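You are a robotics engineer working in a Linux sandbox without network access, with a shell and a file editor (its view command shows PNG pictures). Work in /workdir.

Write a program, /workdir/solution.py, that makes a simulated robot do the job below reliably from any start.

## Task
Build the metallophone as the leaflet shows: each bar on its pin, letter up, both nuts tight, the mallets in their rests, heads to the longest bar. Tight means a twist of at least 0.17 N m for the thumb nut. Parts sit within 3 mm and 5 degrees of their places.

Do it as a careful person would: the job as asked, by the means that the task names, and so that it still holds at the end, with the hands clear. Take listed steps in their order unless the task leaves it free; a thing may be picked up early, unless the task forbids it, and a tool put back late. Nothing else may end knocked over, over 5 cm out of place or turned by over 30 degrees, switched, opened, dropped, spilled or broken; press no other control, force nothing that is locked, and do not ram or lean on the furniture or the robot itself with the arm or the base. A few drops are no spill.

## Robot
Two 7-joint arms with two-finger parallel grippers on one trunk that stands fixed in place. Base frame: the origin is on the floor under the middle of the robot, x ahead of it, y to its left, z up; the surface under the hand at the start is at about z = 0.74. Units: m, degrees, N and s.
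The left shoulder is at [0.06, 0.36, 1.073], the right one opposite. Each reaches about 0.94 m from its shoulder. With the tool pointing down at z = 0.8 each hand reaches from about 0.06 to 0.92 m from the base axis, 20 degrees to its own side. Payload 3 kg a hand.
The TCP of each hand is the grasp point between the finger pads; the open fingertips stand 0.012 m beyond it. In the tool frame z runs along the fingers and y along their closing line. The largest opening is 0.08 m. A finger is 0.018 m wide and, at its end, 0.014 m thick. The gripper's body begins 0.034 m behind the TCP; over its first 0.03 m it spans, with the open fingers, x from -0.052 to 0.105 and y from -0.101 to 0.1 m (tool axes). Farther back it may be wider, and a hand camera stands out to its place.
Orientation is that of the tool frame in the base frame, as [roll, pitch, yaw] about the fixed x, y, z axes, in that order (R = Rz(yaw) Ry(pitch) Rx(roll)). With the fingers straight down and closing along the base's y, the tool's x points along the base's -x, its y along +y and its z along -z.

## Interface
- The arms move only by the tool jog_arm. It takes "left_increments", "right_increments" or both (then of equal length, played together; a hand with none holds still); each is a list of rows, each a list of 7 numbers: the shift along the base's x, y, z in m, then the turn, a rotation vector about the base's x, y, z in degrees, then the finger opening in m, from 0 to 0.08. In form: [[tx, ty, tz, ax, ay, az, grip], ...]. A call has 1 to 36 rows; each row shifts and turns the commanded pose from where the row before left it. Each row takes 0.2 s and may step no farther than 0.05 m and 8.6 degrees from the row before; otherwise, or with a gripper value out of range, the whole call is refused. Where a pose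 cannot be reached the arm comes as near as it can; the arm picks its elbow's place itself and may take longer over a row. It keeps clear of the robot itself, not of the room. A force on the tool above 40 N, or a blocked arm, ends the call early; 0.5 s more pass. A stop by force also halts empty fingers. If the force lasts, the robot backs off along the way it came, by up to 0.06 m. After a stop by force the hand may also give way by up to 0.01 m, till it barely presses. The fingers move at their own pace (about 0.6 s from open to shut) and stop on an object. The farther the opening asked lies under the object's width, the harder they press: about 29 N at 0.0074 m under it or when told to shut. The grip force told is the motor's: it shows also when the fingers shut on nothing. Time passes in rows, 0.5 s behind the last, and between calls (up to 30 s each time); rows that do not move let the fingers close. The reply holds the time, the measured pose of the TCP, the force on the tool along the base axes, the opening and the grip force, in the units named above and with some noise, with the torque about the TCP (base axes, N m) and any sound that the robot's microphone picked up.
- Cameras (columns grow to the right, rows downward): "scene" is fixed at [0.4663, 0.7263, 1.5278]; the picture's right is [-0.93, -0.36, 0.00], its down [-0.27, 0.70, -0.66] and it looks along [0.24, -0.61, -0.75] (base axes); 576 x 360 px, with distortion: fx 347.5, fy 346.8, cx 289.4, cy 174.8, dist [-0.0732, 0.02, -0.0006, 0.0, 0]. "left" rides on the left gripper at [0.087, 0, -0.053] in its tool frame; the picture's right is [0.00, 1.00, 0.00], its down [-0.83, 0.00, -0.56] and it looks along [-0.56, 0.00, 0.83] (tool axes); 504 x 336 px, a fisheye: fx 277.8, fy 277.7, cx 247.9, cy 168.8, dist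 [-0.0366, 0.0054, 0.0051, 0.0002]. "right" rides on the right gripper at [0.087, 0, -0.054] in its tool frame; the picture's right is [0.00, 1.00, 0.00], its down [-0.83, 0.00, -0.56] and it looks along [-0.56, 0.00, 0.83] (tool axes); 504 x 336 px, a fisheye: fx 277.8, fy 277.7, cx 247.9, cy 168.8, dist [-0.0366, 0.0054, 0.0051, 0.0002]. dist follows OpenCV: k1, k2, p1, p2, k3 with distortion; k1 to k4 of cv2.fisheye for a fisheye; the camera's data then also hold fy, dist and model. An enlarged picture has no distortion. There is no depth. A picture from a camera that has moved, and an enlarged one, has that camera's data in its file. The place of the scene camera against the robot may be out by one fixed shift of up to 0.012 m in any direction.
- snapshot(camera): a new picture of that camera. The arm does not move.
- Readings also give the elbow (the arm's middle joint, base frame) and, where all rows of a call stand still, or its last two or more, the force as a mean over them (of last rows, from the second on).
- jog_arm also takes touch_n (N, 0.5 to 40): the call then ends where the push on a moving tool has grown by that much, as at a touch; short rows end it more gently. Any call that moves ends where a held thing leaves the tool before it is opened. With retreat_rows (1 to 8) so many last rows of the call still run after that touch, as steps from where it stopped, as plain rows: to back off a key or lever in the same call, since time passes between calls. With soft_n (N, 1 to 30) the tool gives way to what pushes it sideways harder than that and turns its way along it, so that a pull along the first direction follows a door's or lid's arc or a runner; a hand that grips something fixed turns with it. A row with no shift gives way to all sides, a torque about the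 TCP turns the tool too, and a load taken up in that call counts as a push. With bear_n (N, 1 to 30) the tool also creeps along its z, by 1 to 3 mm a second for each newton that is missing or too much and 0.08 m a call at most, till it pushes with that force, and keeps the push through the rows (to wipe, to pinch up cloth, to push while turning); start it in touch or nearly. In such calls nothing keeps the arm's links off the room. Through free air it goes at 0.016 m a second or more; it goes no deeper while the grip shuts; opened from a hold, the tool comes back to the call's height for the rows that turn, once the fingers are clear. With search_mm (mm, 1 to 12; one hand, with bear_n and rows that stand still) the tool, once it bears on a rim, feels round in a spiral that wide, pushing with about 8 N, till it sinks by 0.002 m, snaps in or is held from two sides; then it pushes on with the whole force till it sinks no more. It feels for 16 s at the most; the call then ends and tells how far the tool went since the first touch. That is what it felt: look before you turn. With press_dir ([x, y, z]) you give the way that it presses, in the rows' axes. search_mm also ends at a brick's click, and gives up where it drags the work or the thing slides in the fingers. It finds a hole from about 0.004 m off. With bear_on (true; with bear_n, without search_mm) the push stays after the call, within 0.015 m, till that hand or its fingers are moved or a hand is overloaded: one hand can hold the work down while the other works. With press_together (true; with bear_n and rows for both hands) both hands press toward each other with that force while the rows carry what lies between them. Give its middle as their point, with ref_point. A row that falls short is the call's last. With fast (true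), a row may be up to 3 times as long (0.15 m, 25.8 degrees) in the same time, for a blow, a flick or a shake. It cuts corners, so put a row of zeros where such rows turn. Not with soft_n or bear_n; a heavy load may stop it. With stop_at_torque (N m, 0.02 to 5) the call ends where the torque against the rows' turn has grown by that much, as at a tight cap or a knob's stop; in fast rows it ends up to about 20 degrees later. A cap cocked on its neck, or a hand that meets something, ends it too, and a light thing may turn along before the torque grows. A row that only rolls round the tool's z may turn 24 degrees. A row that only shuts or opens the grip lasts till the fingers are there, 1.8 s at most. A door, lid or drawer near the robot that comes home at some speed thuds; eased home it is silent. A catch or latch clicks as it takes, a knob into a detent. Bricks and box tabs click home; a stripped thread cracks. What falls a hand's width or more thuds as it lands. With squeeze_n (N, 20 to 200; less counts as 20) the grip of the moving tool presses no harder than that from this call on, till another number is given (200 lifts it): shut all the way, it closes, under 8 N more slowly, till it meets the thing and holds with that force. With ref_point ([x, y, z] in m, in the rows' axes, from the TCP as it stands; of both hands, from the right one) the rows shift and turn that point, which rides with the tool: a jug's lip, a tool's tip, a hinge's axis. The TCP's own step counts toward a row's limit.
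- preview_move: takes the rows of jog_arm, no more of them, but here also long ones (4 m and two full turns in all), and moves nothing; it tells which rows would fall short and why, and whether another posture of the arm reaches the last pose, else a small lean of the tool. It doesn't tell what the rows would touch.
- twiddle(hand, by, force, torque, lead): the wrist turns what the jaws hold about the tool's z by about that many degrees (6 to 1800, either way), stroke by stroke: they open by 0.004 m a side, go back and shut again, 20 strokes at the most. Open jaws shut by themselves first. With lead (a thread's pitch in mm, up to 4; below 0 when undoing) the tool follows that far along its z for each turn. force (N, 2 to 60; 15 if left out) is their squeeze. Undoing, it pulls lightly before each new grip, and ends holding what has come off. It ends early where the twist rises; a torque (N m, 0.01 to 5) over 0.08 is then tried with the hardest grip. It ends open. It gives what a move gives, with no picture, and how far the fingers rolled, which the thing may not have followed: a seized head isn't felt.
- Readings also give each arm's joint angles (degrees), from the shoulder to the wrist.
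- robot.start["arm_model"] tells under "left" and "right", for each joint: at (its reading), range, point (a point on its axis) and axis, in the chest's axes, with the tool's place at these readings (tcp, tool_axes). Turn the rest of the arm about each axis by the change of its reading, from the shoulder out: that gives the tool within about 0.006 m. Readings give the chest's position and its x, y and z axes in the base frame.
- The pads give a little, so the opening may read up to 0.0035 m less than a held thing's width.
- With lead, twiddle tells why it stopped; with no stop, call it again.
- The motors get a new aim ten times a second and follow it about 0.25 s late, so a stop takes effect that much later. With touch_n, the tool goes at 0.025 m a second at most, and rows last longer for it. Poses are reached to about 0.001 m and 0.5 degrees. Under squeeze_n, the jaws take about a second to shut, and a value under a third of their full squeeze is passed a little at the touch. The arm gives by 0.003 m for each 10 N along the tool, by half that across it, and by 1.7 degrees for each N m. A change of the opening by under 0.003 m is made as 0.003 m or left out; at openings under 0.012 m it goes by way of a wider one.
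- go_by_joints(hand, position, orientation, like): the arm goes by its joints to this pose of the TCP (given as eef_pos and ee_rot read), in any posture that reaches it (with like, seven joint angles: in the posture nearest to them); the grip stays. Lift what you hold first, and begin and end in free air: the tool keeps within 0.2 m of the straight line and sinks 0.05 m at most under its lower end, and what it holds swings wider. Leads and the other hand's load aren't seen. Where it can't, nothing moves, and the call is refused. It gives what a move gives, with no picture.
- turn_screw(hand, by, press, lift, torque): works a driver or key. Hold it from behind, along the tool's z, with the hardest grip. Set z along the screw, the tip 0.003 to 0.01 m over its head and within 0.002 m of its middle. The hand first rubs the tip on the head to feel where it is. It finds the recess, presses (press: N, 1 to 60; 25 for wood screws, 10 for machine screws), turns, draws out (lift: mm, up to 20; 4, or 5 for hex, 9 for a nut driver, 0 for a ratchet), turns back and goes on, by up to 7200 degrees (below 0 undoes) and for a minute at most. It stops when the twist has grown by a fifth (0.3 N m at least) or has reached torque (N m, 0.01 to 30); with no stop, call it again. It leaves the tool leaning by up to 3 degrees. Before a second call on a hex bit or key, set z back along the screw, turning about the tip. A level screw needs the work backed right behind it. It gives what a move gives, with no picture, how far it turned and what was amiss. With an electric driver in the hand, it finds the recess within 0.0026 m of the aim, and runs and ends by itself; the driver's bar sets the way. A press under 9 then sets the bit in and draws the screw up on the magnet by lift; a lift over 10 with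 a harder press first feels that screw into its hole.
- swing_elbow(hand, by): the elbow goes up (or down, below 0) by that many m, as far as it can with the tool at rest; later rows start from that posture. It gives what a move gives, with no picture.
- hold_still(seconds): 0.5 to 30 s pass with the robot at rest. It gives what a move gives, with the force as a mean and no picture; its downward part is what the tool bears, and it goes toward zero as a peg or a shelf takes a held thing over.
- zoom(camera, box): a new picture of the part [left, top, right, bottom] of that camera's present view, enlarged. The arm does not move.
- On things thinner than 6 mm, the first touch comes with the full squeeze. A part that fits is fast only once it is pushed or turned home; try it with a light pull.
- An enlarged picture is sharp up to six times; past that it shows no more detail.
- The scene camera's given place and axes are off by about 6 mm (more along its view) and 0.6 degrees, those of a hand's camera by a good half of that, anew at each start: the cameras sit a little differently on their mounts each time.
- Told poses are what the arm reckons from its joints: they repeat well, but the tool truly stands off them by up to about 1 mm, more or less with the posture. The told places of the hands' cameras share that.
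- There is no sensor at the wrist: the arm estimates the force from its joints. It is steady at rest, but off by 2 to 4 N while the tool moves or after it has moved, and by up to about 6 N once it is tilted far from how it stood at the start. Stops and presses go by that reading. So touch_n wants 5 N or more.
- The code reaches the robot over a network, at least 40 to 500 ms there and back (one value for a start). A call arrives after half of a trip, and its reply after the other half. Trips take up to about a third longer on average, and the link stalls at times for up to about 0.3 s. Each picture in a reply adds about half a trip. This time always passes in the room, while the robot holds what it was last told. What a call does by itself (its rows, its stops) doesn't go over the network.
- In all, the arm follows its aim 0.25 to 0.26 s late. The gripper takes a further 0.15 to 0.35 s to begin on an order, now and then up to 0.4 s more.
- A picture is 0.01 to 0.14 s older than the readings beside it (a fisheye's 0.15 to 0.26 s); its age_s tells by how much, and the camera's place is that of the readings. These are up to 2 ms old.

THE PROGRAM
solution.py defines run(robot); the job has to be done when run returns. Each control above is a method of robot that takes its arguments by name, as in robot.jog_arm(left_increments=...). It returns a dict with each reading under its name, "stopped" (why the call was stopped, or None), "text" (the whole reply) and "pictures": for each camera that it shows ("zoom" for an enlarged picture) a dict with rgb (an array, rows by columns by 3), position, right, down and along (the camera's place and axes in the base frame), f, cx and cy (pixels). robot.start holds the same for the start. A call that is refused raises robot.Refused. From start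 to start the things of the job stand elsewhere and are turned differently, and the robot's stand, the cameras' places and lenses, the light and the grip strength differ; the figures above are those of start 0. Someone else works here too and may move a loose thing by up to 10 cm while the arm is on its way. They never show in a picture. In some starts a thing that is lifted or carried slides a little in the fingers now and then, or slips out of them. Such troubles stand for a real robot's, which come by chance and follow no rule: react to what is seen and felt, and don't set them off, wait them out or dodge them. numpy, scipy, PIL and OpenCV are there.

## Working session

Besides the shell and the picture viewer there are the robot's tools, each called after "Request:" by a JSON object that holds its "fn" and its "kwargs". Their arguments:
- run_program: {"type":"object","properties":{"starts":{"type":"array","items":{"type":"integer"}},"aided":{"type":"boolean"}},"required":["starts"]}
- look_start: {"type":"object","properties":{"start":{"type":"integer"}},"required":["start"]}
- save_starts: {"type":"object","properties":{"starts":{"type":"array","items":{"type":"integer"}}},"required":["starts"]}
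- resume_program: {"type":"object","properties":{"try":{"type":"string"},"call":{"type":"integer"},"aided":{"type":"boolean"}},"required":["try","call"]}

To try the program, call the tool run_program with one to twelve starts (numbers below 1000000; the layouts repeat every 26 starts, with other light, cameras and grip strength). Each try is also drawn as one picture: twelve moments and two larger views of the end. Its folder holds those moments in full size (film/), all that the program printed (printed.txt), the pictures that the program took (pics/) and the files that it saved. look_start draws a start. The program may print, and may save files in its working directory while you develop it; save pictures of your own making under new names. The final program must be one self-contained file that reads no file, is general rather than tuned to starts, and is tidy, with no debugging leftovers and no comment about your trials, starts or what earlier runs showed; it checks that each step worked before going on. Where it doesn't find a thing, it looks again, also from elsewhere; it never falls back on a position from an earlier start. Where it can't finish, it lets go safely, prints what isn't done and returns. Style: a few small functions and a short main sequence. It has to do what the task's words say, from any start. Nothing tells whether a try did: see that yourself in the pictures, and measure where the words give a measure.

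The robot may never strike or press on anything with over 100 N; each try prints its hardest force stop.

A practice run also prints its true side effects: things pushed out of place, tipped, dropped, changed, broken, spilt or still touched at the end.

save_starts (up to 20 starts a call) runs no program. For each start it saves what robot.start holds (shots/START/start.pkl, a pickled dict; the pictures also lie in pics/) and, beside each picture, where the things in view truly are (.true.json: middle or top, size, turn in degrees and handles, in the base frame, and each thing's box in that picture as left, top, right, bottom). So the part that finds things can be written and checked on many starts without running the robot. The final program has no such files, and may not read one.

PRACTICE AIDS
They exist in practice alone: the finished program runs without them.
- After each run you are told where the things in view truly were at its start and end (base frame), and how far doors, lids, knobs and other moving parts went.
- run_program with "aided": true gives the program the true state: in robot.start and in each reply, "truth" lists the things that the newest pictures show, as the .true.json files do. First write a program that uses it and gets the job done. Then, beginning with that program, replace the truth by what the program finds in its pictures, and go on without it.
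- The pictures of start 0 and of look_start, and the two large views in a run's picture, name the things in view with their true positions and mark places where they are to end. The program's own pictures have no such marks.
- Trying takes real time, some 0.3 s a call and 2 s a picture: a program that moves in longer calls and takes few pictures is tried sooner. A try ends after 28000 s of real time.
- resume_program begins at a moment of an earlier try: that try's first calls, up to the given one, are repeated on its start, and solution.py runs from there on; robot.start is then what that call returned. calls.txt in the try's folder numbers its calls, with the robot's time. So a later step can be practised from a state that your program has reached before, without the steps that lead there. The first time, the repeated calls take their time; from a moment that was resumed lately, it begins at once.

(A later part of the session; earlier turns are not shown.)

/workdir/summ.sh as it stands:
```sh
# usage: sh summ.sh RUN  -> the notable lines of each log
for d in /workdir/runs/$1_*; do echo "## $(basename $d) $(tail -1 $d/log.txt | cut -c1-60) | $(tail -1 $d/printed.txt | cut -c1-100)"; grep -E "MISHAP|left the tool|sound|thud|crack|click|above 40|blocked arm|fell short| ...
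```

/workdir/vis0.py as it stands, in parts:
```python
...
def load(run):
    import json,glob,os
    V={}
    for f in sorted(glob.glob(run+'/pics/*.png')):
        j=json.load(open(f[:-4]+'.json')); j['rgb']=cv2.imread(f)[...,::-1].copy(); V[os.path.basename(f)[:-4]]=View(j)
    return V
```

Request:
{"fn": "run_program", "kwargs": {"starts": [4,7,9,10,11,14,15,17,18,19], "aided": true}}

```text
start 4: the program ran to its end; ended at 2015 s after 758 calls; force stops 0; side effects: none; picture: runs/039_start4/film.png
truly, at the start (base frame, m): metallophone frame middle [0.742, 0.072, 0.784], turned -89.0 degrees; pin rail middle [0.765, 0.438, 0.77], turned 0.0 degrees; keeper strip middle [0.765, -0.281, 0.759], turned 2.0 degrees; red tone bar middle [0.852, -0.166, 0.757], turned -88.0 degrees; orange tone bar middle [0.673, 0.385, 0.757], turned -90.0 degrees; yellow tone bar middle [0.858, 0.327, 0.757], turned -90.0 degrees; green tone bar middle [0.67, -0.232, 0.757], turned -88.0 degrees; teal tone bar middle [0.858, 0.385, 0.757], turned -90.0 degrees; blue tone bar middle [0.667, -0.174, 0.757], turned -88.0 degrees; purple tone bar middle [0.673, 0.327, 0.757], turned -90.0 degrees; white tone bar middle [0.855, -0.224, 0.757], turned -88.0 degrees; mallet middle [0.765, 0.483, 0.758], turned 180.0 degrees; mallet middle [0.767, -0.326, 0.758], turned -178.0 degrees; thumb nut middle [0.608, 0.481, 0.751], turned 180.0 degrees; thumb nut middle [0.61, -0.33, 0.751], turned -178.0 degrees; keeper tray middle [0.763, -0.246, 0.749], turned -88.0 degrees
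truly, at the end (base frame, m): metallophone frame middle [0.678, 0.082, 0.784], turned -90.0 degrees; pin rail middle [0.751, 0.082, 0.79], turned -90.0 degrees; keeper strip middle [0.75, 0.082, 0.812], turned 90.0 degrees; red tone bar middle [0.709, 0.215, 0.791], turned -90.0 degrees; orange tone bar middle [0.711, 0.176, 0.791], turned -90.0 degrees; yellow tone bar middle [0.714, 0.138, 0.791], turned -89.0 degrees; green tone bar middle [0.716, 0.1, 0.791], turned -90.0 degrees; teal tone bar middle [0.718, 0.063, 0.791], turned -90.0 degrees; blue tone bar middle [0.72, 0.025, 0.791], turned -89.0 degrees; purple tone bar middle [0.722, -0.013, 0.791], turned -90.0 degrees; white tone bar middle [0.723, -0.051, 0.791], turned -89.0 degrees; mallet middle [0.614, 0.081, 0.768], turned -89.0 degrees; mallet middle [0.584, 0.081, 0.768], turned -90.0 degrees; thumb nut middle [0.749, 0.253, 0.823], turned 149.0 degrees; thumb nut middle [0.752, -0.087, 0.823], turned 152.0 degrees; pin rail tray middle [0.765, 0.403, 0.749], turned -90.0 degrees
The metallophone is built.

start 7: the program ran to its end; ended at 399 s after 164 calls; force stops 0; side effects: none; picture: runs/039_start7/film.png
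truly, at the start (base frame, m): metallophone frame middle [0.799, 0.029, 0.784], turned -97.0 degrees; pin rail middle [0.765, 0.388, 0.77], turned 0.0 degrees; keeper strip middle [0.745, -0.333, 0.759], turned 0.0 degrees; red tone bar middle [0.838, -0.223, 0.757], turned -90.0 degrees; orange tone bar middle [0.672, 0.335, 0.757], turned -90.0 degrees; yellow tone bar middle [0.857, 0.277, 0.757], turned -90.0 degrees; green tone bar middle [0.653, -0.28, 0.757], turned -90.0 degrees; teal tone bar middle [0.857, 0.335, 0.757], turned -90.0 degrees; blue tone bar middle [0.653, -0.222, 0.757], turned -90.0 degrees; purple tone bar middle [0.672, 0.277, 0.757], turned -90.0 degrees; white tone bar middle [0.838, -0.281, 0.757], turned -90.0 degrees; mallet middle [0.765, 0.434, 0.758], turned 180.0 degrees; mallet middle [0.745, -0.379, 0.758], turned 180.0 degrees; thumb nut middle [0.608, 0.431, 0.751], turned -180.0 degrees; thumb nut middle [0.582, -0.383, 0.751], turned -88.0 degrees; keeper tray middle [0.745, -0.298, 0.749], turned -90.0 degrees
truly, at the end (base frame, m): metallophone frame middle [0.799, 0.029, 0.784], turned -97.0 degrees; pin rail middle [0.72, 0.038, 0.789], turned 83.0 degrees; keeper strip middle [0.745, -0.333, 0.759], turned 0.0 degrees; red tone bar middle [0.838, -0.223, 0.757], turned -90.0 degrees; orange tone bar middle [0.672, 0.335, 0.757], turned -90.0 degrees; yellow tone bar middle [0.857, 0.277, 0.757], turned -90.0 degrees; green tone bar middle [0.653, -0.28, 0.757], turned -90.0 degrees; teal tone bar middle [0.857, 0.335, 0.757], turned -90.0 degrees; blue tone bar middle [0.653, -0.222, 0.757], turned -90.0 degrees; purple tone bar middle [0.672, 0.277, 0.757], turned -90.0 degrees; white tone bar middle [0.838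, -0.281, 0.757], turned -90.0 degrees; mallet middle [0.765, 0.434, 0.758], turned 180.0 degrees; mallet middle [0.745, -0.379, 0.758], turned 180.0 degrees; thumb nut middle [0.608, 0.431, 0.751], turned -180.0 degrees; thumb nut middle [0.582, -0.383, 0.751], turned -88.0 degrees; pin rail tray middle [0.765, 0.353, 0.749], turned -90.0 degrees
Not done: the pin rail is out of reach. Not in place: pin rail, red bar, orange bar, yellow bar, green bar, teal bar, blue bar, purple bar, white bar, keeper strip, thumb nut, thumb nut, mallet, mallet

start 9: the program ran to its end; ended at 1934 s after 765 calls; force stops 1, the hardest at 40 N; side effects: none; picture: runs/039_start9/film.png
truly, at the start (base frame, m): metallophone frame middle [0.758, 0.07, 0.784], turned -88.0 degrees; pin rail middle [0.765, 0.438, 0.77], turned 0.0 degrees; keeper strip middle [0.761, -0.288, 0.759], turned -3.0 degrees; red tone bar middle [0.858, -0.182, 0.757], turned -93.0 degrees; orange tone bar middle [0.673, 0.385, 0.757], turned -90.0 degrees; yellow tone bar middle [0.858, 0.327, 0.757], turned -90.0 degrees; green tone bar middle [0.671, -0.231, 0.757], turned -93.0 degrees; teal tone bar middle [0.858, 0.385, 0.757], turned -90.0 degrees; blue tone bar middle [0.673, -0.173, 0.757], turned -93.0 degrees; purple tone bar middle [0.673, 0.327, 0.757], turned -90.0 degrees; white tone bar middle [0.856, -0.24, 0.757], turned -93.0 degrees; mallet middle [0.765, 0.483, 0.758], turned 180.0 degrees; mallet middle [0.759, -0.334, 0.758], turned 177.0 degrees; thumb nut middle [0.608, 0.481, 0.751], turned 180.0 degrees; thumb nut middle [0.602, -0.324, 0.751], turned 177.0 degrees; pin rail tray middle [0.765, 0.403, 0.749], turned -90.0 degrees
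truly, at the end (base frame, m): metallophone frame middle [0.68, 0.075, 0.784], turned -90.0 degrees; pin rail middle [0.752, 0.075, 0.79], turned -90.0 degrees; keeper strip middle [0.751, 0.075, 0.812], turned 90.0 degrees; red tone bar middle [0.71, 0.208, 0.791], turned -90.0 degrees; orange tone bar middle [0.713, 0.17, 0.791], turned -90.0 degrees; yellow tone bar middle [0.715, 0.132, 0.791], turned -90.0 degrees; green tone bar middle [0.716, 0.095, 0.791], turned -91.0 degrees; teal tone bar middle [0.718, 0.057, 0.791], turned -90.0 degrees; blue tone bar middle [0.72, 0.019, 0.791], turned -90.0 degrees; purple tone bar middle [0.721, -0.019, 0.791], turned -90.0 degrees; white tone bar middle [0.723, -0.058, 0.791], turned -89.0 degrees; mallet middle [0.615, 0.075, 0.768], turned -90.0 degrees; mallet middle [0.585, 0.075, 0.768], turned -90.0 degrees; thumb nut middle [0.751, 0.245, 0.823], turned 147.0 degrees; thumb nut middle [0.752, -0.095, 0.823], turned 148.0 degrees; pin rail tray middle [0.765, 0.403, 0.749], turned -90.0 degrees
The metallophone is built.

start 10: the program ran to its end; ended at 1805 s after 763 calls; force stops 0; side effects: none; picture: runs/039_start10/film.png
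truly, at the start (base frame, m): metallophone frame middle [0.804, 0.086, 0.784], turned -90.0 degrees; pin rail middle [0.765, 0.438, 0.77], turned 0.0 degrees; keeper strip middle [0.757, -0.268, 0.759], turned 1.0 degrees; red tone bar middle [0.848, -0.156, 0.757], turned -89.0 degrees; orange tone bar middle [0.672, 0.385, 0.757], turned -90.0 degrees; yellow tone bar middle [0.857, 0.327, 0.757], turned -90.0 degrees; green tone bar middle [0.664, -0.216, 0.757], turned -89.0 degrees; teal tone bar middle [0.857, 0.385, 0.757], turned -90.0 degrees; blue tone bar middle [0.663, -0.158, 0.757], turned -89.0 degrees; purple tone bar middle [0.672, 0.327, 0.757], turned -90.0 degrees; white tone bar middle [0.849, -0.214, 0.757], turned -89.0 degrees; mallet middle [0.765, 0.484, 0.758], turned 180.0 degrees; mallet middle [0.757, -0.313, 0.758], turned -179.0 degrees; thumb nut middle [0.613, 0.492, 0.751], turned 93.0 degrees; thumb nut middle [0.607, -0.323, 0.751], turned 101.0 degrees; keeper tray middle [0.756, -0.233, 0.749], turned -89.0 degrees
truly, at the end (base frame, m): metallophone frame middle [0.679, 0.085, 0.784], turned -90.0 degrees; pin rail middle [0.752, 0.085, 0.79], turned -90.0 degrees; keeper strip middle [0.752, 0.085, 0.812], turned 90.0 degrees; red tone bar middle [0.709, 0.219, 0.791], turned -89.0 degrees; orange tone bar middle [0.712, 0.18, 0.791], turned -90.0 degrees; yellow tone bar middle [0.715, 0.142, 0.791], turned -89.0 degrees; green tone bar middle [0.717, 0.104, 0.791], turned -90.0 degrees; teal tone bar middle [0.719, 0.067, 0.791], turned -90.0 degrees; blue tone bar middle [0.721, 0.028, 0.791], turned -90.0 degrees; purple tone bar middle [0.723, -0.01, 0.791], turned -90.0 degrees; white tone bar middle [0.724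, -0.048, 0.791], turned -90.0 degrees; mallet middle [0.615, 0.083, 0.768], turned -89.0 degrees; mallet middle [0.585, 0.084, 0.768], turned -89.0 degrees; thumb nut middle [0.75, 0.256, 0.823], turned 67.0 degrees; thumb nut middle [0.753, -0.084, 0.823], turned 71.0 degrees; pin rail tray middle [0.765, 0.403, 0.749], turned -90.0 degrees
The metallophone is built.

start 11: the program ran to its end; ended at 1868 s after 725 calls; force stops 0; side effects: none; picture: runs/039_start11/film.png
truly, at the start (base frame, m): metallophone frame middle [0.753, 0.127, 0.784], turned -96.0 degrees; pin rail middle [0.765, 0.488, 0.77], turned 0.0 degrees; keeper strip middle [0.763, -0.227, 0.759], turned 0.0 degrees; red tone bar middle [0.855, -0.116, 0.757], turned -90.0 degrees; orange tone bar middle [0.673, 0.435, 0.757], turned -90.0 degrees; yellow tone bar middle [0.858, 0.377, 0.757], turned -90.0 degrees; green tone bar middle [0.67, -0.174, 0.757], turned -90.0 degrees; teal tone bar middle [0.858, 0.435, 0.757], turned -90.0 degrees; blue tone bar middle [0.67, -0.116, 0.757], turned -90.0 degrees; purple tone bar middle [0.673, 0.377, 0.757], turned -90.0 degrees; white tone bar middle [0.855, -0.174, 0.757], turned -90.0 degrees; mallet middle [0.765, 0.533, 0.758], turned 180.0 degrees; mallet middle [0.763, -0.272, 0.758], turned 180.0 degrees; thumb nut middle [0.61, 0.545, 0.751], turned -87.0 degrees; thumb nut middle [0.606, -0.269, 0.751], turned 180.0 degrees; keeper tray middle [0.763, -0.192, 0.749], turned -90.0 degrees
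truly, at the end (base frame, m): metallophone frame middle [0.68, 0.131, 0.784], turned -89.0 degrees; pin rail middle [0.753, 0.133, 0.79], turned -89.0 degrees; keeper strip middle [0.753, 0.133, 0.812], turned 91.0 degrees; red tone bar middle [0.711, 0.264, 0.791], turned -89.0 degrees; orange tone bar middle [0.713, 0.227, 0.791], turned -88.0 degrees; yellow tone bar middle [0.716, 0.19, 0.791], turned -90.0 degrees; green tone bar middle [0.718, 0.15, 0.791], turned -87.0 degrees; teal tone bar middle [0.72, 0.114, 0.791], turned -90.0 degrees; blue tone bar middle [0.722, 0.076, 0.791], turned -90.0 degrees; purple tone bar middle [0.724, 0.038, 0.791], turned -89.0 degrees; white tone bar middle [0.726, -0.001, 0.791], turned -89.0 degrees; mallet middle [0.616, 0.131, 0.768], turned -89.0 degrees; mallet middle [0.587, 0.129, 0.768], turned -89.0 degrees; thumb nut middle [0.751, 0.302, 0.823], turned -117.0 degrees; thumb nut middle [0.754, -0.038, 0.823], turned 144.0 degrees; pin rail tray middle [0.765, 0.453, 0.749], turned -90.0 degrees
The metallophone is built.

start 14: the program ran to its end; ended at 1794 s after 755 calls; force stops 0; side effects: none; picture: runs/039_start14/film.png
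truly, at the start (base frame, m): metallophone frame middle [0.781, 0.071, 0.784], turned -91.0 degrees; pin rail middle [0.765, 0.438, 0.77], turned 0.0 degrees; keeper strip middle [0.749, -0.284, 0.759], turned -1.0 degrees; red tone bar middle [0.842, -0.173, 0.757], turned -91.0 degrees; orange tone bar middle [0.673, 0.385, 0.757], turned -90.0 degrees; yellow tone bar middle [0.858, 0.327, 0.757], turned -90.0 degrees; green tone bar middle [0.657, -0.23, 0.757], turned -91.0 degrees; teal tone bar middle [0.858, 0.385, 0.757], turned -90.0 degrees; blue tone bar middle [0.657, -0.172, 0.757], turned -91.0 degrees; purple tone bar middle [0.673, 0.327, 0.757], turned -90.0 degrees; white tone bar middle [0.842, -0.231, 0.757], turned -91.0 degrees; mallet middle [0.765, 0.483, 0.758], turned 180.0 degrees; mallet middle [0.748, -0.329, 0.758], turned 179.0 degrees; thumb nut middle [0.608, 0.481, 0.751], turned 180.0 degrees; thumb nut middle [0.591, -0.325, 0.751], turned 179.0 degrees; keeper tray middle [0.749, -0.249, 0.749], turned -91.0 degrees
truly, at the end (base frame, m): metallophone frame middle [0.68, 0.077, 0.784], turned -89.0 degrees; pin rail middle [0.752, 0.077, 0.79], turned -89.0 degrees; keeper strip middle [0.752, 0.078, 0.812], turned 91.0 degrees; red tone bar middle [0.71, 0.209, 0.791], turned -89.0 degrees; orange tone bar middle [0.713, 0.172, 0.791], turned -90.0 degrees; yellow tone bar middle [0.716, 0.134, 0.791], turned -89.0 degrees; green tone bar middle [0.717, 0.096, 0.791], turned -90.0 degrees; teal tone bar middle [0.719, 0.059, 0.791], turned -90.0 degrees; blue tone bar middle [0.722, 0.02, 0.791], turned -90.0 degrees; purple tone bar middle [0.724, -0.017, 0.791], turned -90.0 degrees; white tone bar middle [0.725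, -0.056, 0.791], turned -89.0 degrees; mallet middle [0.616, 0.076, 0.768], turned -89.0 degrees; mallet middle [0.586, 0.075, 0.768], turned -89.0 degrees; thumb nut middle [0.75, 0.247, 0.823], turned 149.0 degrees; thumb nut middle [0.754, -0.093, 0.823], turned 148.0 degrees; pin rail tray middle [0.765, 0.403, 0.749], turned -90.0 degrees
The metallophone is built.

start 15: the program ran to its end; ended at 1717 s after 761 calls; force stops 0; side effects: none; picture: runs/039_start15/film.png
truly, at the start (base frame, m): metallophone frame middle [0.757, 0.133, 0.784], turned -85.0 degrees; pin rail middle [0.765, 0.488, 0.77], turned 0.0 degrees; keeper strip middle [0.754, -0.23, 0.759], turned -4.0 degrees; red tone bar middle [0.853, -0.125, 0.757], turned -94.0 degrees; orange tone bar middle [0.673, 0.435, 0.757], turned -90.0 degrees; yellow tone bar middle [0.858, 0.377, 0.757], turned -90.0 degrees; green tone bar middle [0.665, -0.171, 0.757], turned -94.0 degrees; teal tone bar middle [0.858, 0.435, 0.757], turned -90.0 degrees; blue tone bar middle [0.668, -0.114, 0.757], turned -94.0 degrees; purple tone bar middle [0.673, 0.377, 0.757], turned -90.0 degrees; white tone bar middle [0.85, -0.183, 0.757], turned -94.0 degrees; mallet middle [0.765, 0.533, 0.758], turned 180.0 degrees; mallet middle [0.751, -0.276, 0.758], turned 176.0 degrees; thumb nut middle [0.608, 0.531, 0.751], turned 180.0 degrees; thumb nut middle [0.595, -0.263, 0.751], turned 176.0 degrees; keeper tray middle [0.756, -0.195, 0.749], turned -94.0 degrees
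truly, at the end (base frame, m): metallophone frame middle [0.679, 0.132, 0.784], turned -90.0 degrees; pin rail middle [0.751, 0.132, 0.79], turned -90.0 degrees; keeper strip middle [0.751, 0.132, 0.812], turned 90.0 degrees; red tone bar middle [0.709, 0.265, 0.791], turned -91.0 degrees; orange tone bar middle [0.712, 0.227, 0.791], turned -90.0 degrees; yellow tone bar middle [0.715, 0.191, 0.791], turned -91.0 degrees; green tone bar middle [0.715, 0.152, 0.791], turned -91.0 degrees; teal tone bar middle [0.718, 0.113, 0.791], turned -90.0 degrees; blue tone bar middle [0.72, 0.076, 0.791], turned -90.0 degrees; purple tone bar middle [0.721, 0.037, 0.791], turned -90.0 degrees; white tone bar middle [0.723, -0.001, 0.791], turned -89.0 degrees; mallet middle [0.615, 0.132, 0.768], turned -90.0 degrees; mallet middle [0.585, 0.13, 0.768], turned -90.0 degrees; thumb nut middle [0.75, 0.302, 0.823], turned 145.0 degrees; thumb nut middle [0.751, -0.038, 0.823], turned 146.0 degrees; pin rail tray middle [0.765, 0.453, 0.749], turned -90.0 degrees
The metallophone is built.

start 17: the program ran to its end; ended at 1876 s after 751 calls; force stops 0; side effects: none; picture: runs/039_start17/film.png
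truly, at the start (base frame, m): metallophone frame middle [0.771, 0.22, 0.784], turned 3.0 degrees; pin rail middle [0.765, 0.538, 0.77], turned 0.0 degrees; keeper strip middle [0.773, -0.178, 0.759], turned 0.0 degrees; red tone bar middle [0.867, -0.067, 0.757], turned -90.0 degrees; orange tone bar middle [0.672, 0.485, 0.757], turned -90.0 degrees; yellow tone bar middle [0.857, 0.427, 0.757], turned -90.0 degrees; green tone bar middle [0.681, -0.124, 0.757], turned -90.0 degrees; teal tone bar middle [0.857, 0.485, 0.757], turned -90.0 degrees; blue tone bar middle [0.681, -0.066, 0.757], turned -90.0 degrees; purple tone bar middle [0.672, 0.427, 0.757], turned -90.0 degrees; white tone bar middle [0.866, -0.125, 0.757], turned -90.0 degrees; mallet middle [0.765, 0.584, 0.758], turned 180.0 degrees; mallet middle [0.773, -0.223, 0.758], turned 180.0 degrees; thumb nut middle [0.608, 0.581, 0.751], turned -180.0 degrees; thumb nut middle [0.616, -0.22, 0.751], turned 180.0 degrees; keeper tray middle [0.774, -0.143, 0.749], turned -90.0 degrees
truly, at the end (base frame, m): metallophone frame middle [0.679, 0.181, 0.784], turned -90.0 degrees; pin rail middle [0.751, 0.181, 0.79], turned -90.0 degrees; keeper strip middle [0.751, 0.181, 0.812], turned 90.0 degrees; red tone bar middle [0.709, 0.314, 0.791], turned -90.0 degrees; orange tone bar middle [0.713, 0.276, 0.791], turned -90.0 degrees; yellow tone bar middle [0.714, 0.238, 0.791], turned -90.0 degrees; green tone bar middle [0.716, 0.201, 0.791], turned -91.0 degrees; teal tone bar middle [0.718, 0.162, 0.791], turned -89.0 degrees; blue tone bar middle [0.72, 0.123, 0.791], turned -90.0 degrees; purple tone bar middle [0.722, 0.086, 0.791], turned -90.0 degrees; white tone bar middle [0.724,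 0.047, 0.791], turned -89.0 degrees; mallet middle [0.615, 0.18, 0.768], turned -90.0 degrees; mallet middle [0.585, 0.179, 0.768], turned -90.0 degrees; thumb nut middle [0.751, 0.351, 0.823], turned 153.0 degrees; thumb nut middle [0.752, 0.011, 0.823], turned 127.0 degrees; pin rail tray middle [0.765, 0.503, 0.749], turned -90.0 degrees
The metallophone is built.

start 18: the program ran to its end; ended at 2092 s after 937 calls; force stops 1, the hardest at 40 N; side effects: none; picture: runs/039_start18/film.png
truly, at the start (base frame, m): metallophone frame middle [0.794, 0.133, 0.784], turned -94.0 degrees; pin rail middle [0.765, 0.488, 0.77], turned 0.0 degrees; keeper strip middle [0.764, -0.224, 0.759], turned -1.0 degrees; red tone bar middle [0.858, -0.115, 0.757], turned -91.0 degrees; orange tone bar middle [0.673, 0.435, 0.757], turned -90.0 degrees; yellow tone bar middle [0.858, 0.377, 0.757], turned -90.0 degrees; green tone bar middle [0.672, -0.17, 0.757], turned -91.0 degrees; teal tone bar middle [0.858, 0.435, 0.757], turned -90.0 degrees; blue tone bar middle [0.673, -0.112, 0.757], turned -91.0 degrees; purple tone bar middle [0.673, 0.377, 0.757], turned -90.0 degrees; white tone bar middle [0.857, -0.173, 0.757], turned -91.0 degrees; mallet middle [0.765, 0.533, 0.758], turned 180.0 degrees; mallet middle [0.763, -0.27, 0.758], turned 179.0 degrees; thumb nut middle [0.608, 0.531, 0.751], turned 180.0 degrees; thumb nut middle [0.587, -0.274, 0.751], turned 113.0 degrees; keeper tray middle [0.764, -0.189, 0.749], turned -91.0 degrees
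truly, at the end (base frame, m): metallophone frame middle [0.678, 0.131, 0.784], turned -90.0 degrees; pin rail middle [0.75, 0.13, 0.79], turned -90.0 degrees; keeper strip middle [0.75, 0.131, 0.812], turned 90.0 degrees; red tone bar middle [0.709, 0.263, 0.791], turned -91.0 degrees; orange tone bar middle [0.712, 0.225, 0.791], turned -90.0 degrees; yellow tone bar middle [0.713, 0.188, 0.791], turned -91.0 degrees; green tone bar middle [0.715, 0.149, 0.791], turned -92.0 degrees; teal tone bar middle [0.717, 0.112, 0.791], turned -90.0 degrees; blue tone bar middle [0.719, 0.073, 0.791], turned -90.0 degrees; purple tone bar middle [0.72, 0.035, 0.791], turned -91.0 degrees; white tone bar middle [0.721, -0.003, 0.791], turned -90.0 degrees; mallet middle [0.614, 0.132, 0.768], turned -90.0 degrees; mallet middle [0.584, 0.131, 0.768], turned -90.0 degrees; thumb nut middle [0.751, 0.3, 0.823], turned 149.0 degrees; thumb nut middle [0.749, -0.04, 0.823], turned 75.0 degrees; pin rail tray middle [0.765, 0.453, 0.749], turned -90.0 degrees
The metallophone is built.

start 19: the program ran to its end; ended at 1800 s after 795 calls; force stops 0; side effects: none; picture: runs/039_start19/film.png
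truly, at the start (base frame, m): metallophone frame middle [0.736, 0.079, 0.784], turned -84.0 degrees; pin rail middle [0.765, 0.438, 0.77], turned 0.0 degrees; keeper strip middle [0.754, -0.287, 0.759], turned 1.0 degrees; red tone bar middle [0.845, -0.174, 0.757], turned -89.0 degrees; orange tone bar middle [0.673, 0.385, 0.757], turned -90.0 degrees; yellow tone bar middle [0.858, 0.327, 0.757], turned -90.0 degrees; green tone bar middle [0.66, -0.235, 0.757], turned -89.0 degrees; teal tone bar middle [0.858, 0.385, 0.757], turned -90.0 degrees; blue tone bar middle [0.659, -0.177, 0.757], turned -89.0 degrees; purple tone bar middle [0.673, 0.327, 0.757], turned -90.0 degrees; white tone bar middle [0.845, -0.232, 0.757], turned -89.0 degrees; mallet middle [0.765, 0.483, 0.758], turned 180.0 degrees; mallet middle [0.754, -0.332, 0.758], turned -179.0 degrees; thumb nut middle [0.608, 0.481, 0.751], turned 180.0 degrees; thumb nut middle [0.597, -0.332, 0.751], turned -179.0 degrees; pin rail tray middle [0.765, 0.403, 0.749], turned -90.0 degrees
truly, at the end (base frame, m): metallophone frame middle [0.678, 0.074, 0.784], turned -90.0 degrees; pin rail middle [0.751, 0.074, 0.79], turned 90.0 degrees; keeper strip middle [0.75, 0.074, 0.812], turned 90.0 degrees; red tone bar middle [0.709, 0.207, 0.791], turned -90.0 degrees; orange tone bar middle [0.712, 0.168, 0.791], turned -90.0 degrees; yellow tone bar middle [0.714, 0.131, 0.791], turned -90.0 degrees; green tone bar middle [0.716, 0.093, 0.791], turned -90.0 degrees; teal tone bar middle [0.717, 0.056, 0.791], turned -89.0 degrees; blue tone bar middle [0.72, 0.018, 0.791], turned -90.0 degrees; purple tone bar middle [0.722, -0.021, 0.791], turned -90.0 degrees; white tone bar middle [0.723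, -0.059, 0.791], turned -90.0 degrees; mallet middle [0.615, 0.073, 0.768], turned -89.0 degrees; mallet middle [0.585, 0.074, 0.768], turned -90.0 degrees; thumb nut middle [0.749, 0.244, 0.823], turned 153.0 degrees; thumb nut middle [0.751, -0.096, 0.823], turned 151.0 degrees; pin rail tray middle [0.765, 0.403, 0.749], turned -90.0 degrees
The metallophone is built.
```

```bash
cd /workdir; sh summ.sh 039; cut -c1-220 runs/039_start7/log.txt | sed -n '25,120p'
```

```text
## 039_start10 763 t1805 END real 3012 | The metallophone is built.
217 t451 STOP jog_arm stopped in row 4 (left hand): the held thing left the tool; the commanded pose is now the measured one
217 t451 MISHAP yellow bar the hand didn't get there
499 t1056 MISHAP thumb nut it isn't where it was
## 039_start11 725 t1868 END real 2981 | The metallophone is built.
## 039_start14 755 t1794 END real 2993 | The metallophone is built.
## 039_start15 761 t1718 END real 2993 | The metallophone is built.
351 t664 STOP jog_arm stopped in row 4 (left hand): the held thing left the tool; the commanded pose is now the measured one
351 t664 MISHAP purple bar the hand didn't get there
## 039_start17 751 t1876 END real 3011 | The metallophone is built.
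128 t324 STOP jog_arm stopped in row 11 (right hand): the held thing left the tool; the commanded pose is now the measured one
128 t324 MISHAP red bar the hand didn't get there
292 t641 STOP jog_arm stopped in row 4 (left hand): the held thing left the tool; the commanded pose is now the measured one
292 t641 MISHAP teal bar the hand didn't get there
## 039_start18 937 t2092 END real 3173 | The metallophone is built.
66 t167 MISHAP frame it isn't in the fingers
90 t205 MISHAP frame it isn't in the fingers
91 t206 STOP jog_arm stopped in row 4 (left hand): the held thing left the tool; the commanded pose is now the measured one
486 t935 STOP jog_arm stopped in row 8 (right hand): the held thing left the tool; the commanded pose is now the measured one
486 t935 TEXT jog_arm heard: thud
486 t935 MISHAP keeper strip the hand didn't get there
500 t953 MISHAP keeper strip it isn't where it was
532 t1019 MISHAP keeper strip it isn't where it was
550 t1056 MISHAP keeper strip the fingers met something
566 t1090 MISHAP keeper strip it isn't where it was
## 039_start19 795 t1800 END real 3051 | The metallophone is built.
92 t210 STOP jog_arm stopped in row 4 (left hand): the held thing left the tool; the commanded pose is now the measured one
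92 t210 MISHAP pin rail the hand didn't get there
693 t1610 MISHAP mallet it won't go onto its seat
## 039_start4 758 t2015 END real 3032 | The metallophone is built.
## 039_start7 164 t399 END real 1024 | Not done: the pin rail is out of reach. Not in place: pin rail, red bar, orange bar, yellow bar, gre
68 t192 MISHAP frame the fingers met something
84 t226 MISHAP frame the fingers met something
100 t258 MISHAP frame the fingers met something
116 t291 MISHAP frame the fingers met something
132 t325 MISHAP frame the fingers met something
## 039_start9 765 t1934 END real 3061 | The metallophone is built.
55 t130 recognise mallet 1.28 [763.2 433.8 756.0|-0.0 -0.3 0.3] err (-1.8 -0.2 -2) tilt 9
55 t130 choose frame 34 left [0.0 1.3 35.7|0.0 22.0 -174.8] [680.0 27.2 740.0|0.0 0.0 -90.0] [2.2 17.6 -21.8 104.3 7.6 59.5 -22.7]
61 t177   fit#1 frame 0.76 [798.7 28.7 738.8|-0.0 0.0 -96.6] d (1.5 0.8 -0.2 -0 0 -0.1) err (-0.3 -0.3 -0.7) tilt 0
66 t185   fit#2 frame 0.72 [798.6 28.9 739.0|-0.0 0.0 -96.5] d (-0.1 -0.2 0.2 -0 0 0.1) err (-0.4 -0.1 -0.5) tilt 0
68 t192 STOP jog_arm stopped in row 8 (left hand): the force on the tool changed by as much as was asked; the c
68 t192 blocked (-3.9 -0.7 7.7 0.1 -0.7 0.2) (-1.1 -0.1 0.2)
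68 t192 MISHAP frame the fingers met something
73 t198 recognise frame 0.96 [798.8 29.2 738.3|0.0 0.0 -96.6] err (-0.2 0.2 -1.2) tilt 0
73 t198 choose frame 34 left [0.0 1.3 35.7|0.0 22.0 -174.8] [680.0 27.2 740.0|0.0 0.0 -90.0] [16.9 51.0 3.3 51.4 -2.2 77.3 -70.9]
77 t210   fit#3 frame 0.64 [798.4 28.9 739.0|0.0 0.0 -96.6] d (0.4 -0.4 0.7 0 0 0) err (-0.6 -0.1 -0.5) tilt 0
82 t218   fit#4 frame 0.67 [798.6 28.6 738.8|0.0 -0.0 -96.6] d (0.2 0.2 -0.2 -0 -0 -0) err (-0.4 -0.4 -0.7) tilt 0
84 t226 STOP jog_arm stopped in row 8 (left hand): the force on the tool changed by as much as was asked; the c
84 t226 blocked (-4.2 0.3 8.7 -0.2 -0.4 0.1) (-1.8 0.1 -0.6)
84 t226 MISHAP frame the fingers met something
89 t232 recognise frame 0.96 [798.6 29.0 737.8|0.0 0.0 -96.6] err (-0.4 0 -1.7) tilt 0
89 t232 choose frame 34 left [0.0 1.3 35.7|0.0 22.0 -174.8] [680.0 27.2 740.0|0.0 0.0 -90.0] [16.2 51.7 5.0 50.2 -3.7 78.2 -70.0]
93 t244   fit#5 frame 0.75 [798.6 28.8 738.9|-0.0 0.0 -96.7] d (0.2 0 1.1 -0 0 -0) err (-0.4 -0.2 -0.6) tilt 0
98 t251   fit#6 frame 0.72 [798.6 28.7 738.7|-0.0 0.0 -96.6] d (0.1 0.1 -0.2 -0 -0 0.1) err (-0.4 -0.3 -0.8) tilt 0
100 t258 STOP jog_arm stopped in row 7 (left hand): the force on the tool changed by as much as was asked; the c
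100 t258 blocked (-4 -0.1 9.7 -0.1 -0.1 -0.2) (-2.7 -0.9 0.3)
100 t258 MISHAP frame the fingers met something
105 t265 recognise frame 0.95 [798.6 29.2 738.4|0.0 0.0 -96.6] err (-0.4 0.2 -1.1) tilt 0
105 t265 choose frame 34 left [0.0 1.3 35.7|0.0 22.0 -174.8] [680.0 27.2 740.0|0.0 0.0 -90.0] [15.7 52.2 6.3 49.3 -5.0 79.0 -69.4]
109 t276   fit#7 frame 0.75 [798.4 28.8 738.8|-0.0 0.0 -96.6] d (0.5 -0.1 0.4 -0 0 0) err (-0.6 -0.2 -0.7) tilt 0
114 t284   fit#8 frame 0.73 [798.5 28.8 738.9|-0.0 0.0 -96.6] d (-0 0.1 0.1 -0 -0 0) err (-0.5 -0.2 -0.6) tilt 0
116 t291 STOP jog_arm stopped in row 7 (left hand): the force on the tool changed by as much as was asked; the c
116 t291 blocked (-4.2 -0.1 9.4 -0 0 0.1) (-1.7 -0.9 1.7)
116 t291 MISHAP frame the fingers met something
121 t298 recognise frame 0.95 [798.7 29.6 738.1|0.0 -0.0 -96.6] err (-0.3 0.6 -1.4) tilt 0
121 t298 choose frame 34 left [0.0 1.3 35.7|0.0 22.0 -174.8] [680.0 27.2 740.0|0.0 0.0 -90.0] [15.1 51.9 7.5 49.9 -6.2 78.5 -69.2]
125 t310   fit#9 frame 0.76 [798.6 28.6 738.9|-0.0 0.0 -96.6] d (1 0 0.8 -0 0 0) err (-0.4 -0.4 -0.6) tilt 0
130 t318   fit#10 frame 0.7 [798.7 28.3 738.7|-0.0 0.0 -96.6] d (0.3 0.1 -0.2 0 -0 0) err (-0.3 -0.7 -0.8) tilt 0
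132 t325 STOP jog_arm stopped in row 7 (left hand): the force on the tool changed by as much as was asked; the c
132 t325 blocked (-3.3 -0.1 9.3 -0.1 -0.4 -0) (0.5 -1.8 1.7)
132 t325 MISHAP frame the fingers met something
137 t331 recognise frame 0.95 [798.5 29.1 737.9|0.0 0.0 -96.6] err (-0.5 0.1 -1.6) tilt 0
137 t331 ===== pin rail
137 t331 CHECKPOINT 137
137 t331 choose pin rail 114 left [19.0 0.0 13.7|0.0 -12.0 0.0] [719.0 38.3 769.9|-0.0 -0.0 83.4] [14.3 51.8 8.7 50.4 -6.6 78.1 -68.9]
141 t346   fit#11 pin rail 0.94 [764.5 387.9 753.9|-0.2 -0.0 0.2] d (-1.3 -0.9 3.1 -1.1 0.3 -0.2) err (-0.5 -0.1 0.4) tilt 0
146 t355   fit#12 pin rail 0.93 [764.2 387.9 753.6|-0.3 0.1 0.3] d (-0.3 0.1 -0.3 -0.1 0.1 0.1) err (-0.8 0 0.1) tilt 0
149 t367 gripped 0.0173 [-21.2 -0.3 -9.3|-0.5 12.0 0.1] (-0.2 0.3 -0.2 0.2 0.1 -0.1) (-1.3 0.3 1)
155 t376   fit#13 pin rail 0.88 [718.4 39.0 799.7|-0.0 0.5 83.3] d (0.3 0.4 -0.5 -0 0.6 0.1) err (-0.6 0.2 -0.8) tilt 0
155 t376 held [-21.1 0.4 -9.8|-0.0 12.6 0.1]
163 t390   fit#14 frame 0.66 [798.9 29.9 738.8|-0.0 0.0 -96.7] d (-0.9 0.3 0.9 -0 0 -0) err (-0.1 0.9 -0.7) tilt 0
163 t390   fit#15 pin rail 0.75 [719.6 38.2 771.1|-0.6 -0.1 83.2] d (-0 -0.5 1.2 -0.6 -0.1 -0.2) err (-0.6 0.2 -1.4) tilt 0
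163 t390 offset pin rail (0.93 -151.77 -1.66 0.65 0.14 -0.16)
164 t399 END real 1024
```

View /workdir/runs/039_start7/film.png

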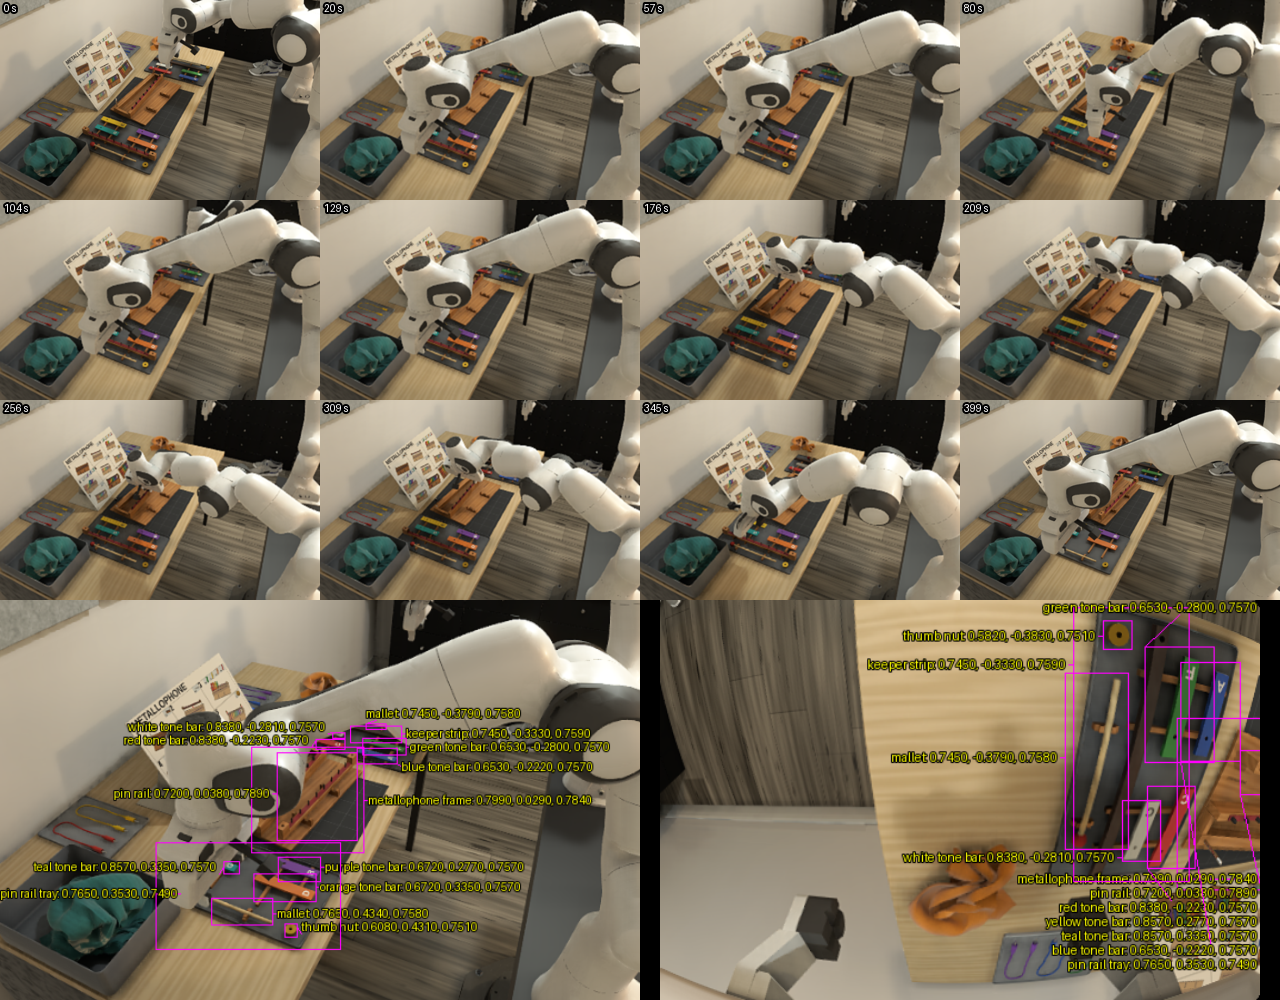

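```bash
cd /workdir && ls shots | sort -n | tr '\n' ' '; ls shots/7 shots/7/pics; python3 -c "
import json;d=json.load(open('shots/7/pics/000_scene.true.json'));print(str(d)[:600])"; grep -h "choose frame" runs/03[19]_*/log.txt | cut -c1-110; echo; grep -h "choose" runs/03[19]_*/log.txt | grep -E "\|-?0.0 (12|22).0 " | awk '{print $4,$5}' | sort | uniq -c
```

```text
0 1 2 3 4 5 6 7 8 9 10 11 12 13 14 15 16 17 18 19 20 21 22 23 24 25 shots/7:
pics
start.pkl

shots/7/pics:
000_left.json
000_left.png
000_left.true.json
000_right.json
000_right.png
000_right.true.json
000_scene.json
000_scene.png
000_scene.true.json
{'time_s': 0.0, 'things': [{'name': 'metallophone frame', 'centre': [0.799, 0.029, 0.784], 'size': [0.37, 0.22, 0.089], 'yaw': -97.0, 'tilt': 0, 'foot_top_z': [0.74, 0.829], 'box': [198, 119, 327, 227]}, {'name': 'pin rail', 'centre': [0.765, 0.388, 0.77], 'size': [0.368, 0.018, 0.033], 'yaw': 0.0, 'tilt': 0, 'foot_top_z': [0.754, 0.787], 'box': [147, 227, 282, 289]}, {'name': 'keeper strip', 'centre': [0.745, -0.333, 0.759], 'size': [0.368, 0.018, 0.01], 'yaw': 0.0, 'tilt': 0, 'foot_top_z': [0.754, 0.764], 'box': [277, 103, 377, 132]}, {'name': 'red tone bar', 'centre': [0.838, -0.223, 0.757]
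51 t125 choose frame 6 right [0.0 1.3 34.0|0.0 0.0 5.2] [680.0 -13.1 740.0|0.0 0.0 -90.0] [-17.3 21.4 15.6 133
55 t132 choose frame 1 left [0.0 1.3 34.0|0.0 0.0 -174.8] [680.0 123.9 740.0|0.0 0.0 -90.0] [2.2 17.9 -21.8 10
51 t109 choose frame 7 left [0.0 1.3 34.0|0.0 0.0 -174.8] [680.0 134.3 740.0|0.0 0.0 -90.0] [-2.7 17.1 -16.3 1
55 t112 choose frame 6 left [0.0 1.3 34.0|0.0 0.0 -174.8] [680.0 30.3 740.0|0.0 0.0 -90.0] [-3.5 17.1 -15.5 10
55 t120 choose frame 5 left [0.0 1.3 34.0|0.0 0.0 -174.8] [680.0 32.9 740.0|0.0 0.0 -90.0] [-0.3 17.5 -19.0 10
76 t191 choose frame 4 left [0.0 1.3 34.0|0.0 0.0 -174.8] [680.0 32.9 740.0|0.0 0.0 -90.0] [20.3 35.2 3.2 78.3
55 t123 choose frame 6 right [0.0 1.3 34.0|0.0 0.0 5.2] [680.0 25.5 740.0|0.0 0.0 -90.0] [-13.6 22.0 15.0 132.
81 t203 choose frame 8 right [0.0 1.3 34.0|0.0 0.0 5.2] [680.0 25.5 740.0|0.0 0.0 -90.0] [20.6 32.8 8.0 82.6 -
55 t115 choose frame 5 right [0.0 1.3 34.0|0.0 0.0 5.2] [680.0 -13.3 740.0|0.0 0.0 -90.0] [-16.1 22.0 14.7 132
51 t120 choose frame 19 left [0.0 1.3 35.2|0.0 -12.0 -174.8] [680.0 79.7 740.0|0.0 0.0 -90.0] [-0.1 17.5 -19.2
55 t115 choose frame 18 left [0.0 1.3 35.2|0.0 12.0 -174.8] [680.0 84.9 740.0|0.0 0.0 -90.0] [-0.9 17.2 -18.3 
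55 t126 choose frame 1 left [0.0 1.3 34.0|0.0 0.0 -174.8] [680.0 130.3 740.0|0.0 0.0 -90.0] [-0.6 17.3 -18.6 1
51 t110 choose frame 0 left [0.0 1.3 34.0|0.0 0.0 -174.8] [680.0 77.4 740.0|0.0 0.0 -90.0] [-1.0 17.6 -18.3 10
55 t111 choose frame 1 left [0.0 1.3 34.0|0.0 0.0 -174.8] [680.0 130.9 740.0|0.0 0.0 -90.0] [-0.2 17.5 -19.1 1
55 t123 choose frame 6 left [0.0 1.3 34.0|0.0 0.0 -174.8] [680.0 179.4 740.0|0.0 0.0 -90.0] [-3.4 17.1 -15.6 1
51 t109 choose frame 1 left [0.0 1.3 34.0|0.0 0.0 -174.8] [680.0 130.5 740.0|0.0 0.0 -90.0] [-0.7 17.3 -18.6 1
77 t180 choose frame 1 left [0.0 1.3 34.0|0.0 0.0 -174.8] [680.0 130.5 740.0|0.0 0.0 -90.0] [7.4 40.8 5.9 69.0
101 t218 choose frame 1 left [0.0 1.3 34.0|0.0 0.0 -174.8] [680.0 130.5 740.0|0.0 0.0 -90.0] [6.1 41.0 7.8 69.
55 t114 choose frame 1 left [0.0 1.3 34.0|0.0 0.0 -174.8] [680.0 74.7 740.0|0.0 0.0 -90.0] [-3.1 17.1 -15.9 10
51 t125 choose frame 0 left [0.0 1.3 34.0|0.0 0.0 -174.8] [680.0 81.1 740.0|0.0 0.0 -90.0] [3.4 18.0 -23.1 103
55 t130 choose frame 34 left [0.0 1.3 35.7|0.0 22.0 -174.8] [680.0 27.2 740.0|0.0 0.0 -90.0] [2.2 17.6 -21.8 1
73 t198 choose frame 34 left [0.0 1.3 35.7|0.0 22.0 -174.8] [680.0 27.2 740.0|0.0 0.0 -90.0] [16.9 51.0 3.3 51
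89 t232 choose frame 34 left [0.0 1.3 35.7|0.0 22.0 -174.8] [680.0 27.2 740.0|0.0 0.0 -90.0] [16.2 51.7 5.0 50
105 t265 choose frame 34 left [0.0 1.3 35.7|0.0 22.0 -174.8] [680.0 27.2 740.0|0.0 0.0 -90.0] [15.7 52.2 6.3 4
121 t298 choose frame 34 left [0.0 1.3 35.7|0.0 22.0 -174.8] [680.0 27.2 740.0|0.0 0.0 -90.0] [15.1 51.9 7.5 4
51 t117 choose frame 0 left [0.0 1.3 34.0|0.0 0.0 -174.8] [680.0 75.3 740.0|0.0 0.0 -90.0] [-0.6 17.3 -18.7 10

      1 frame 18
      5 frame 34
      7 keeper strip
      2 mallet 133
      1 mallet 84
      2 white bar
```

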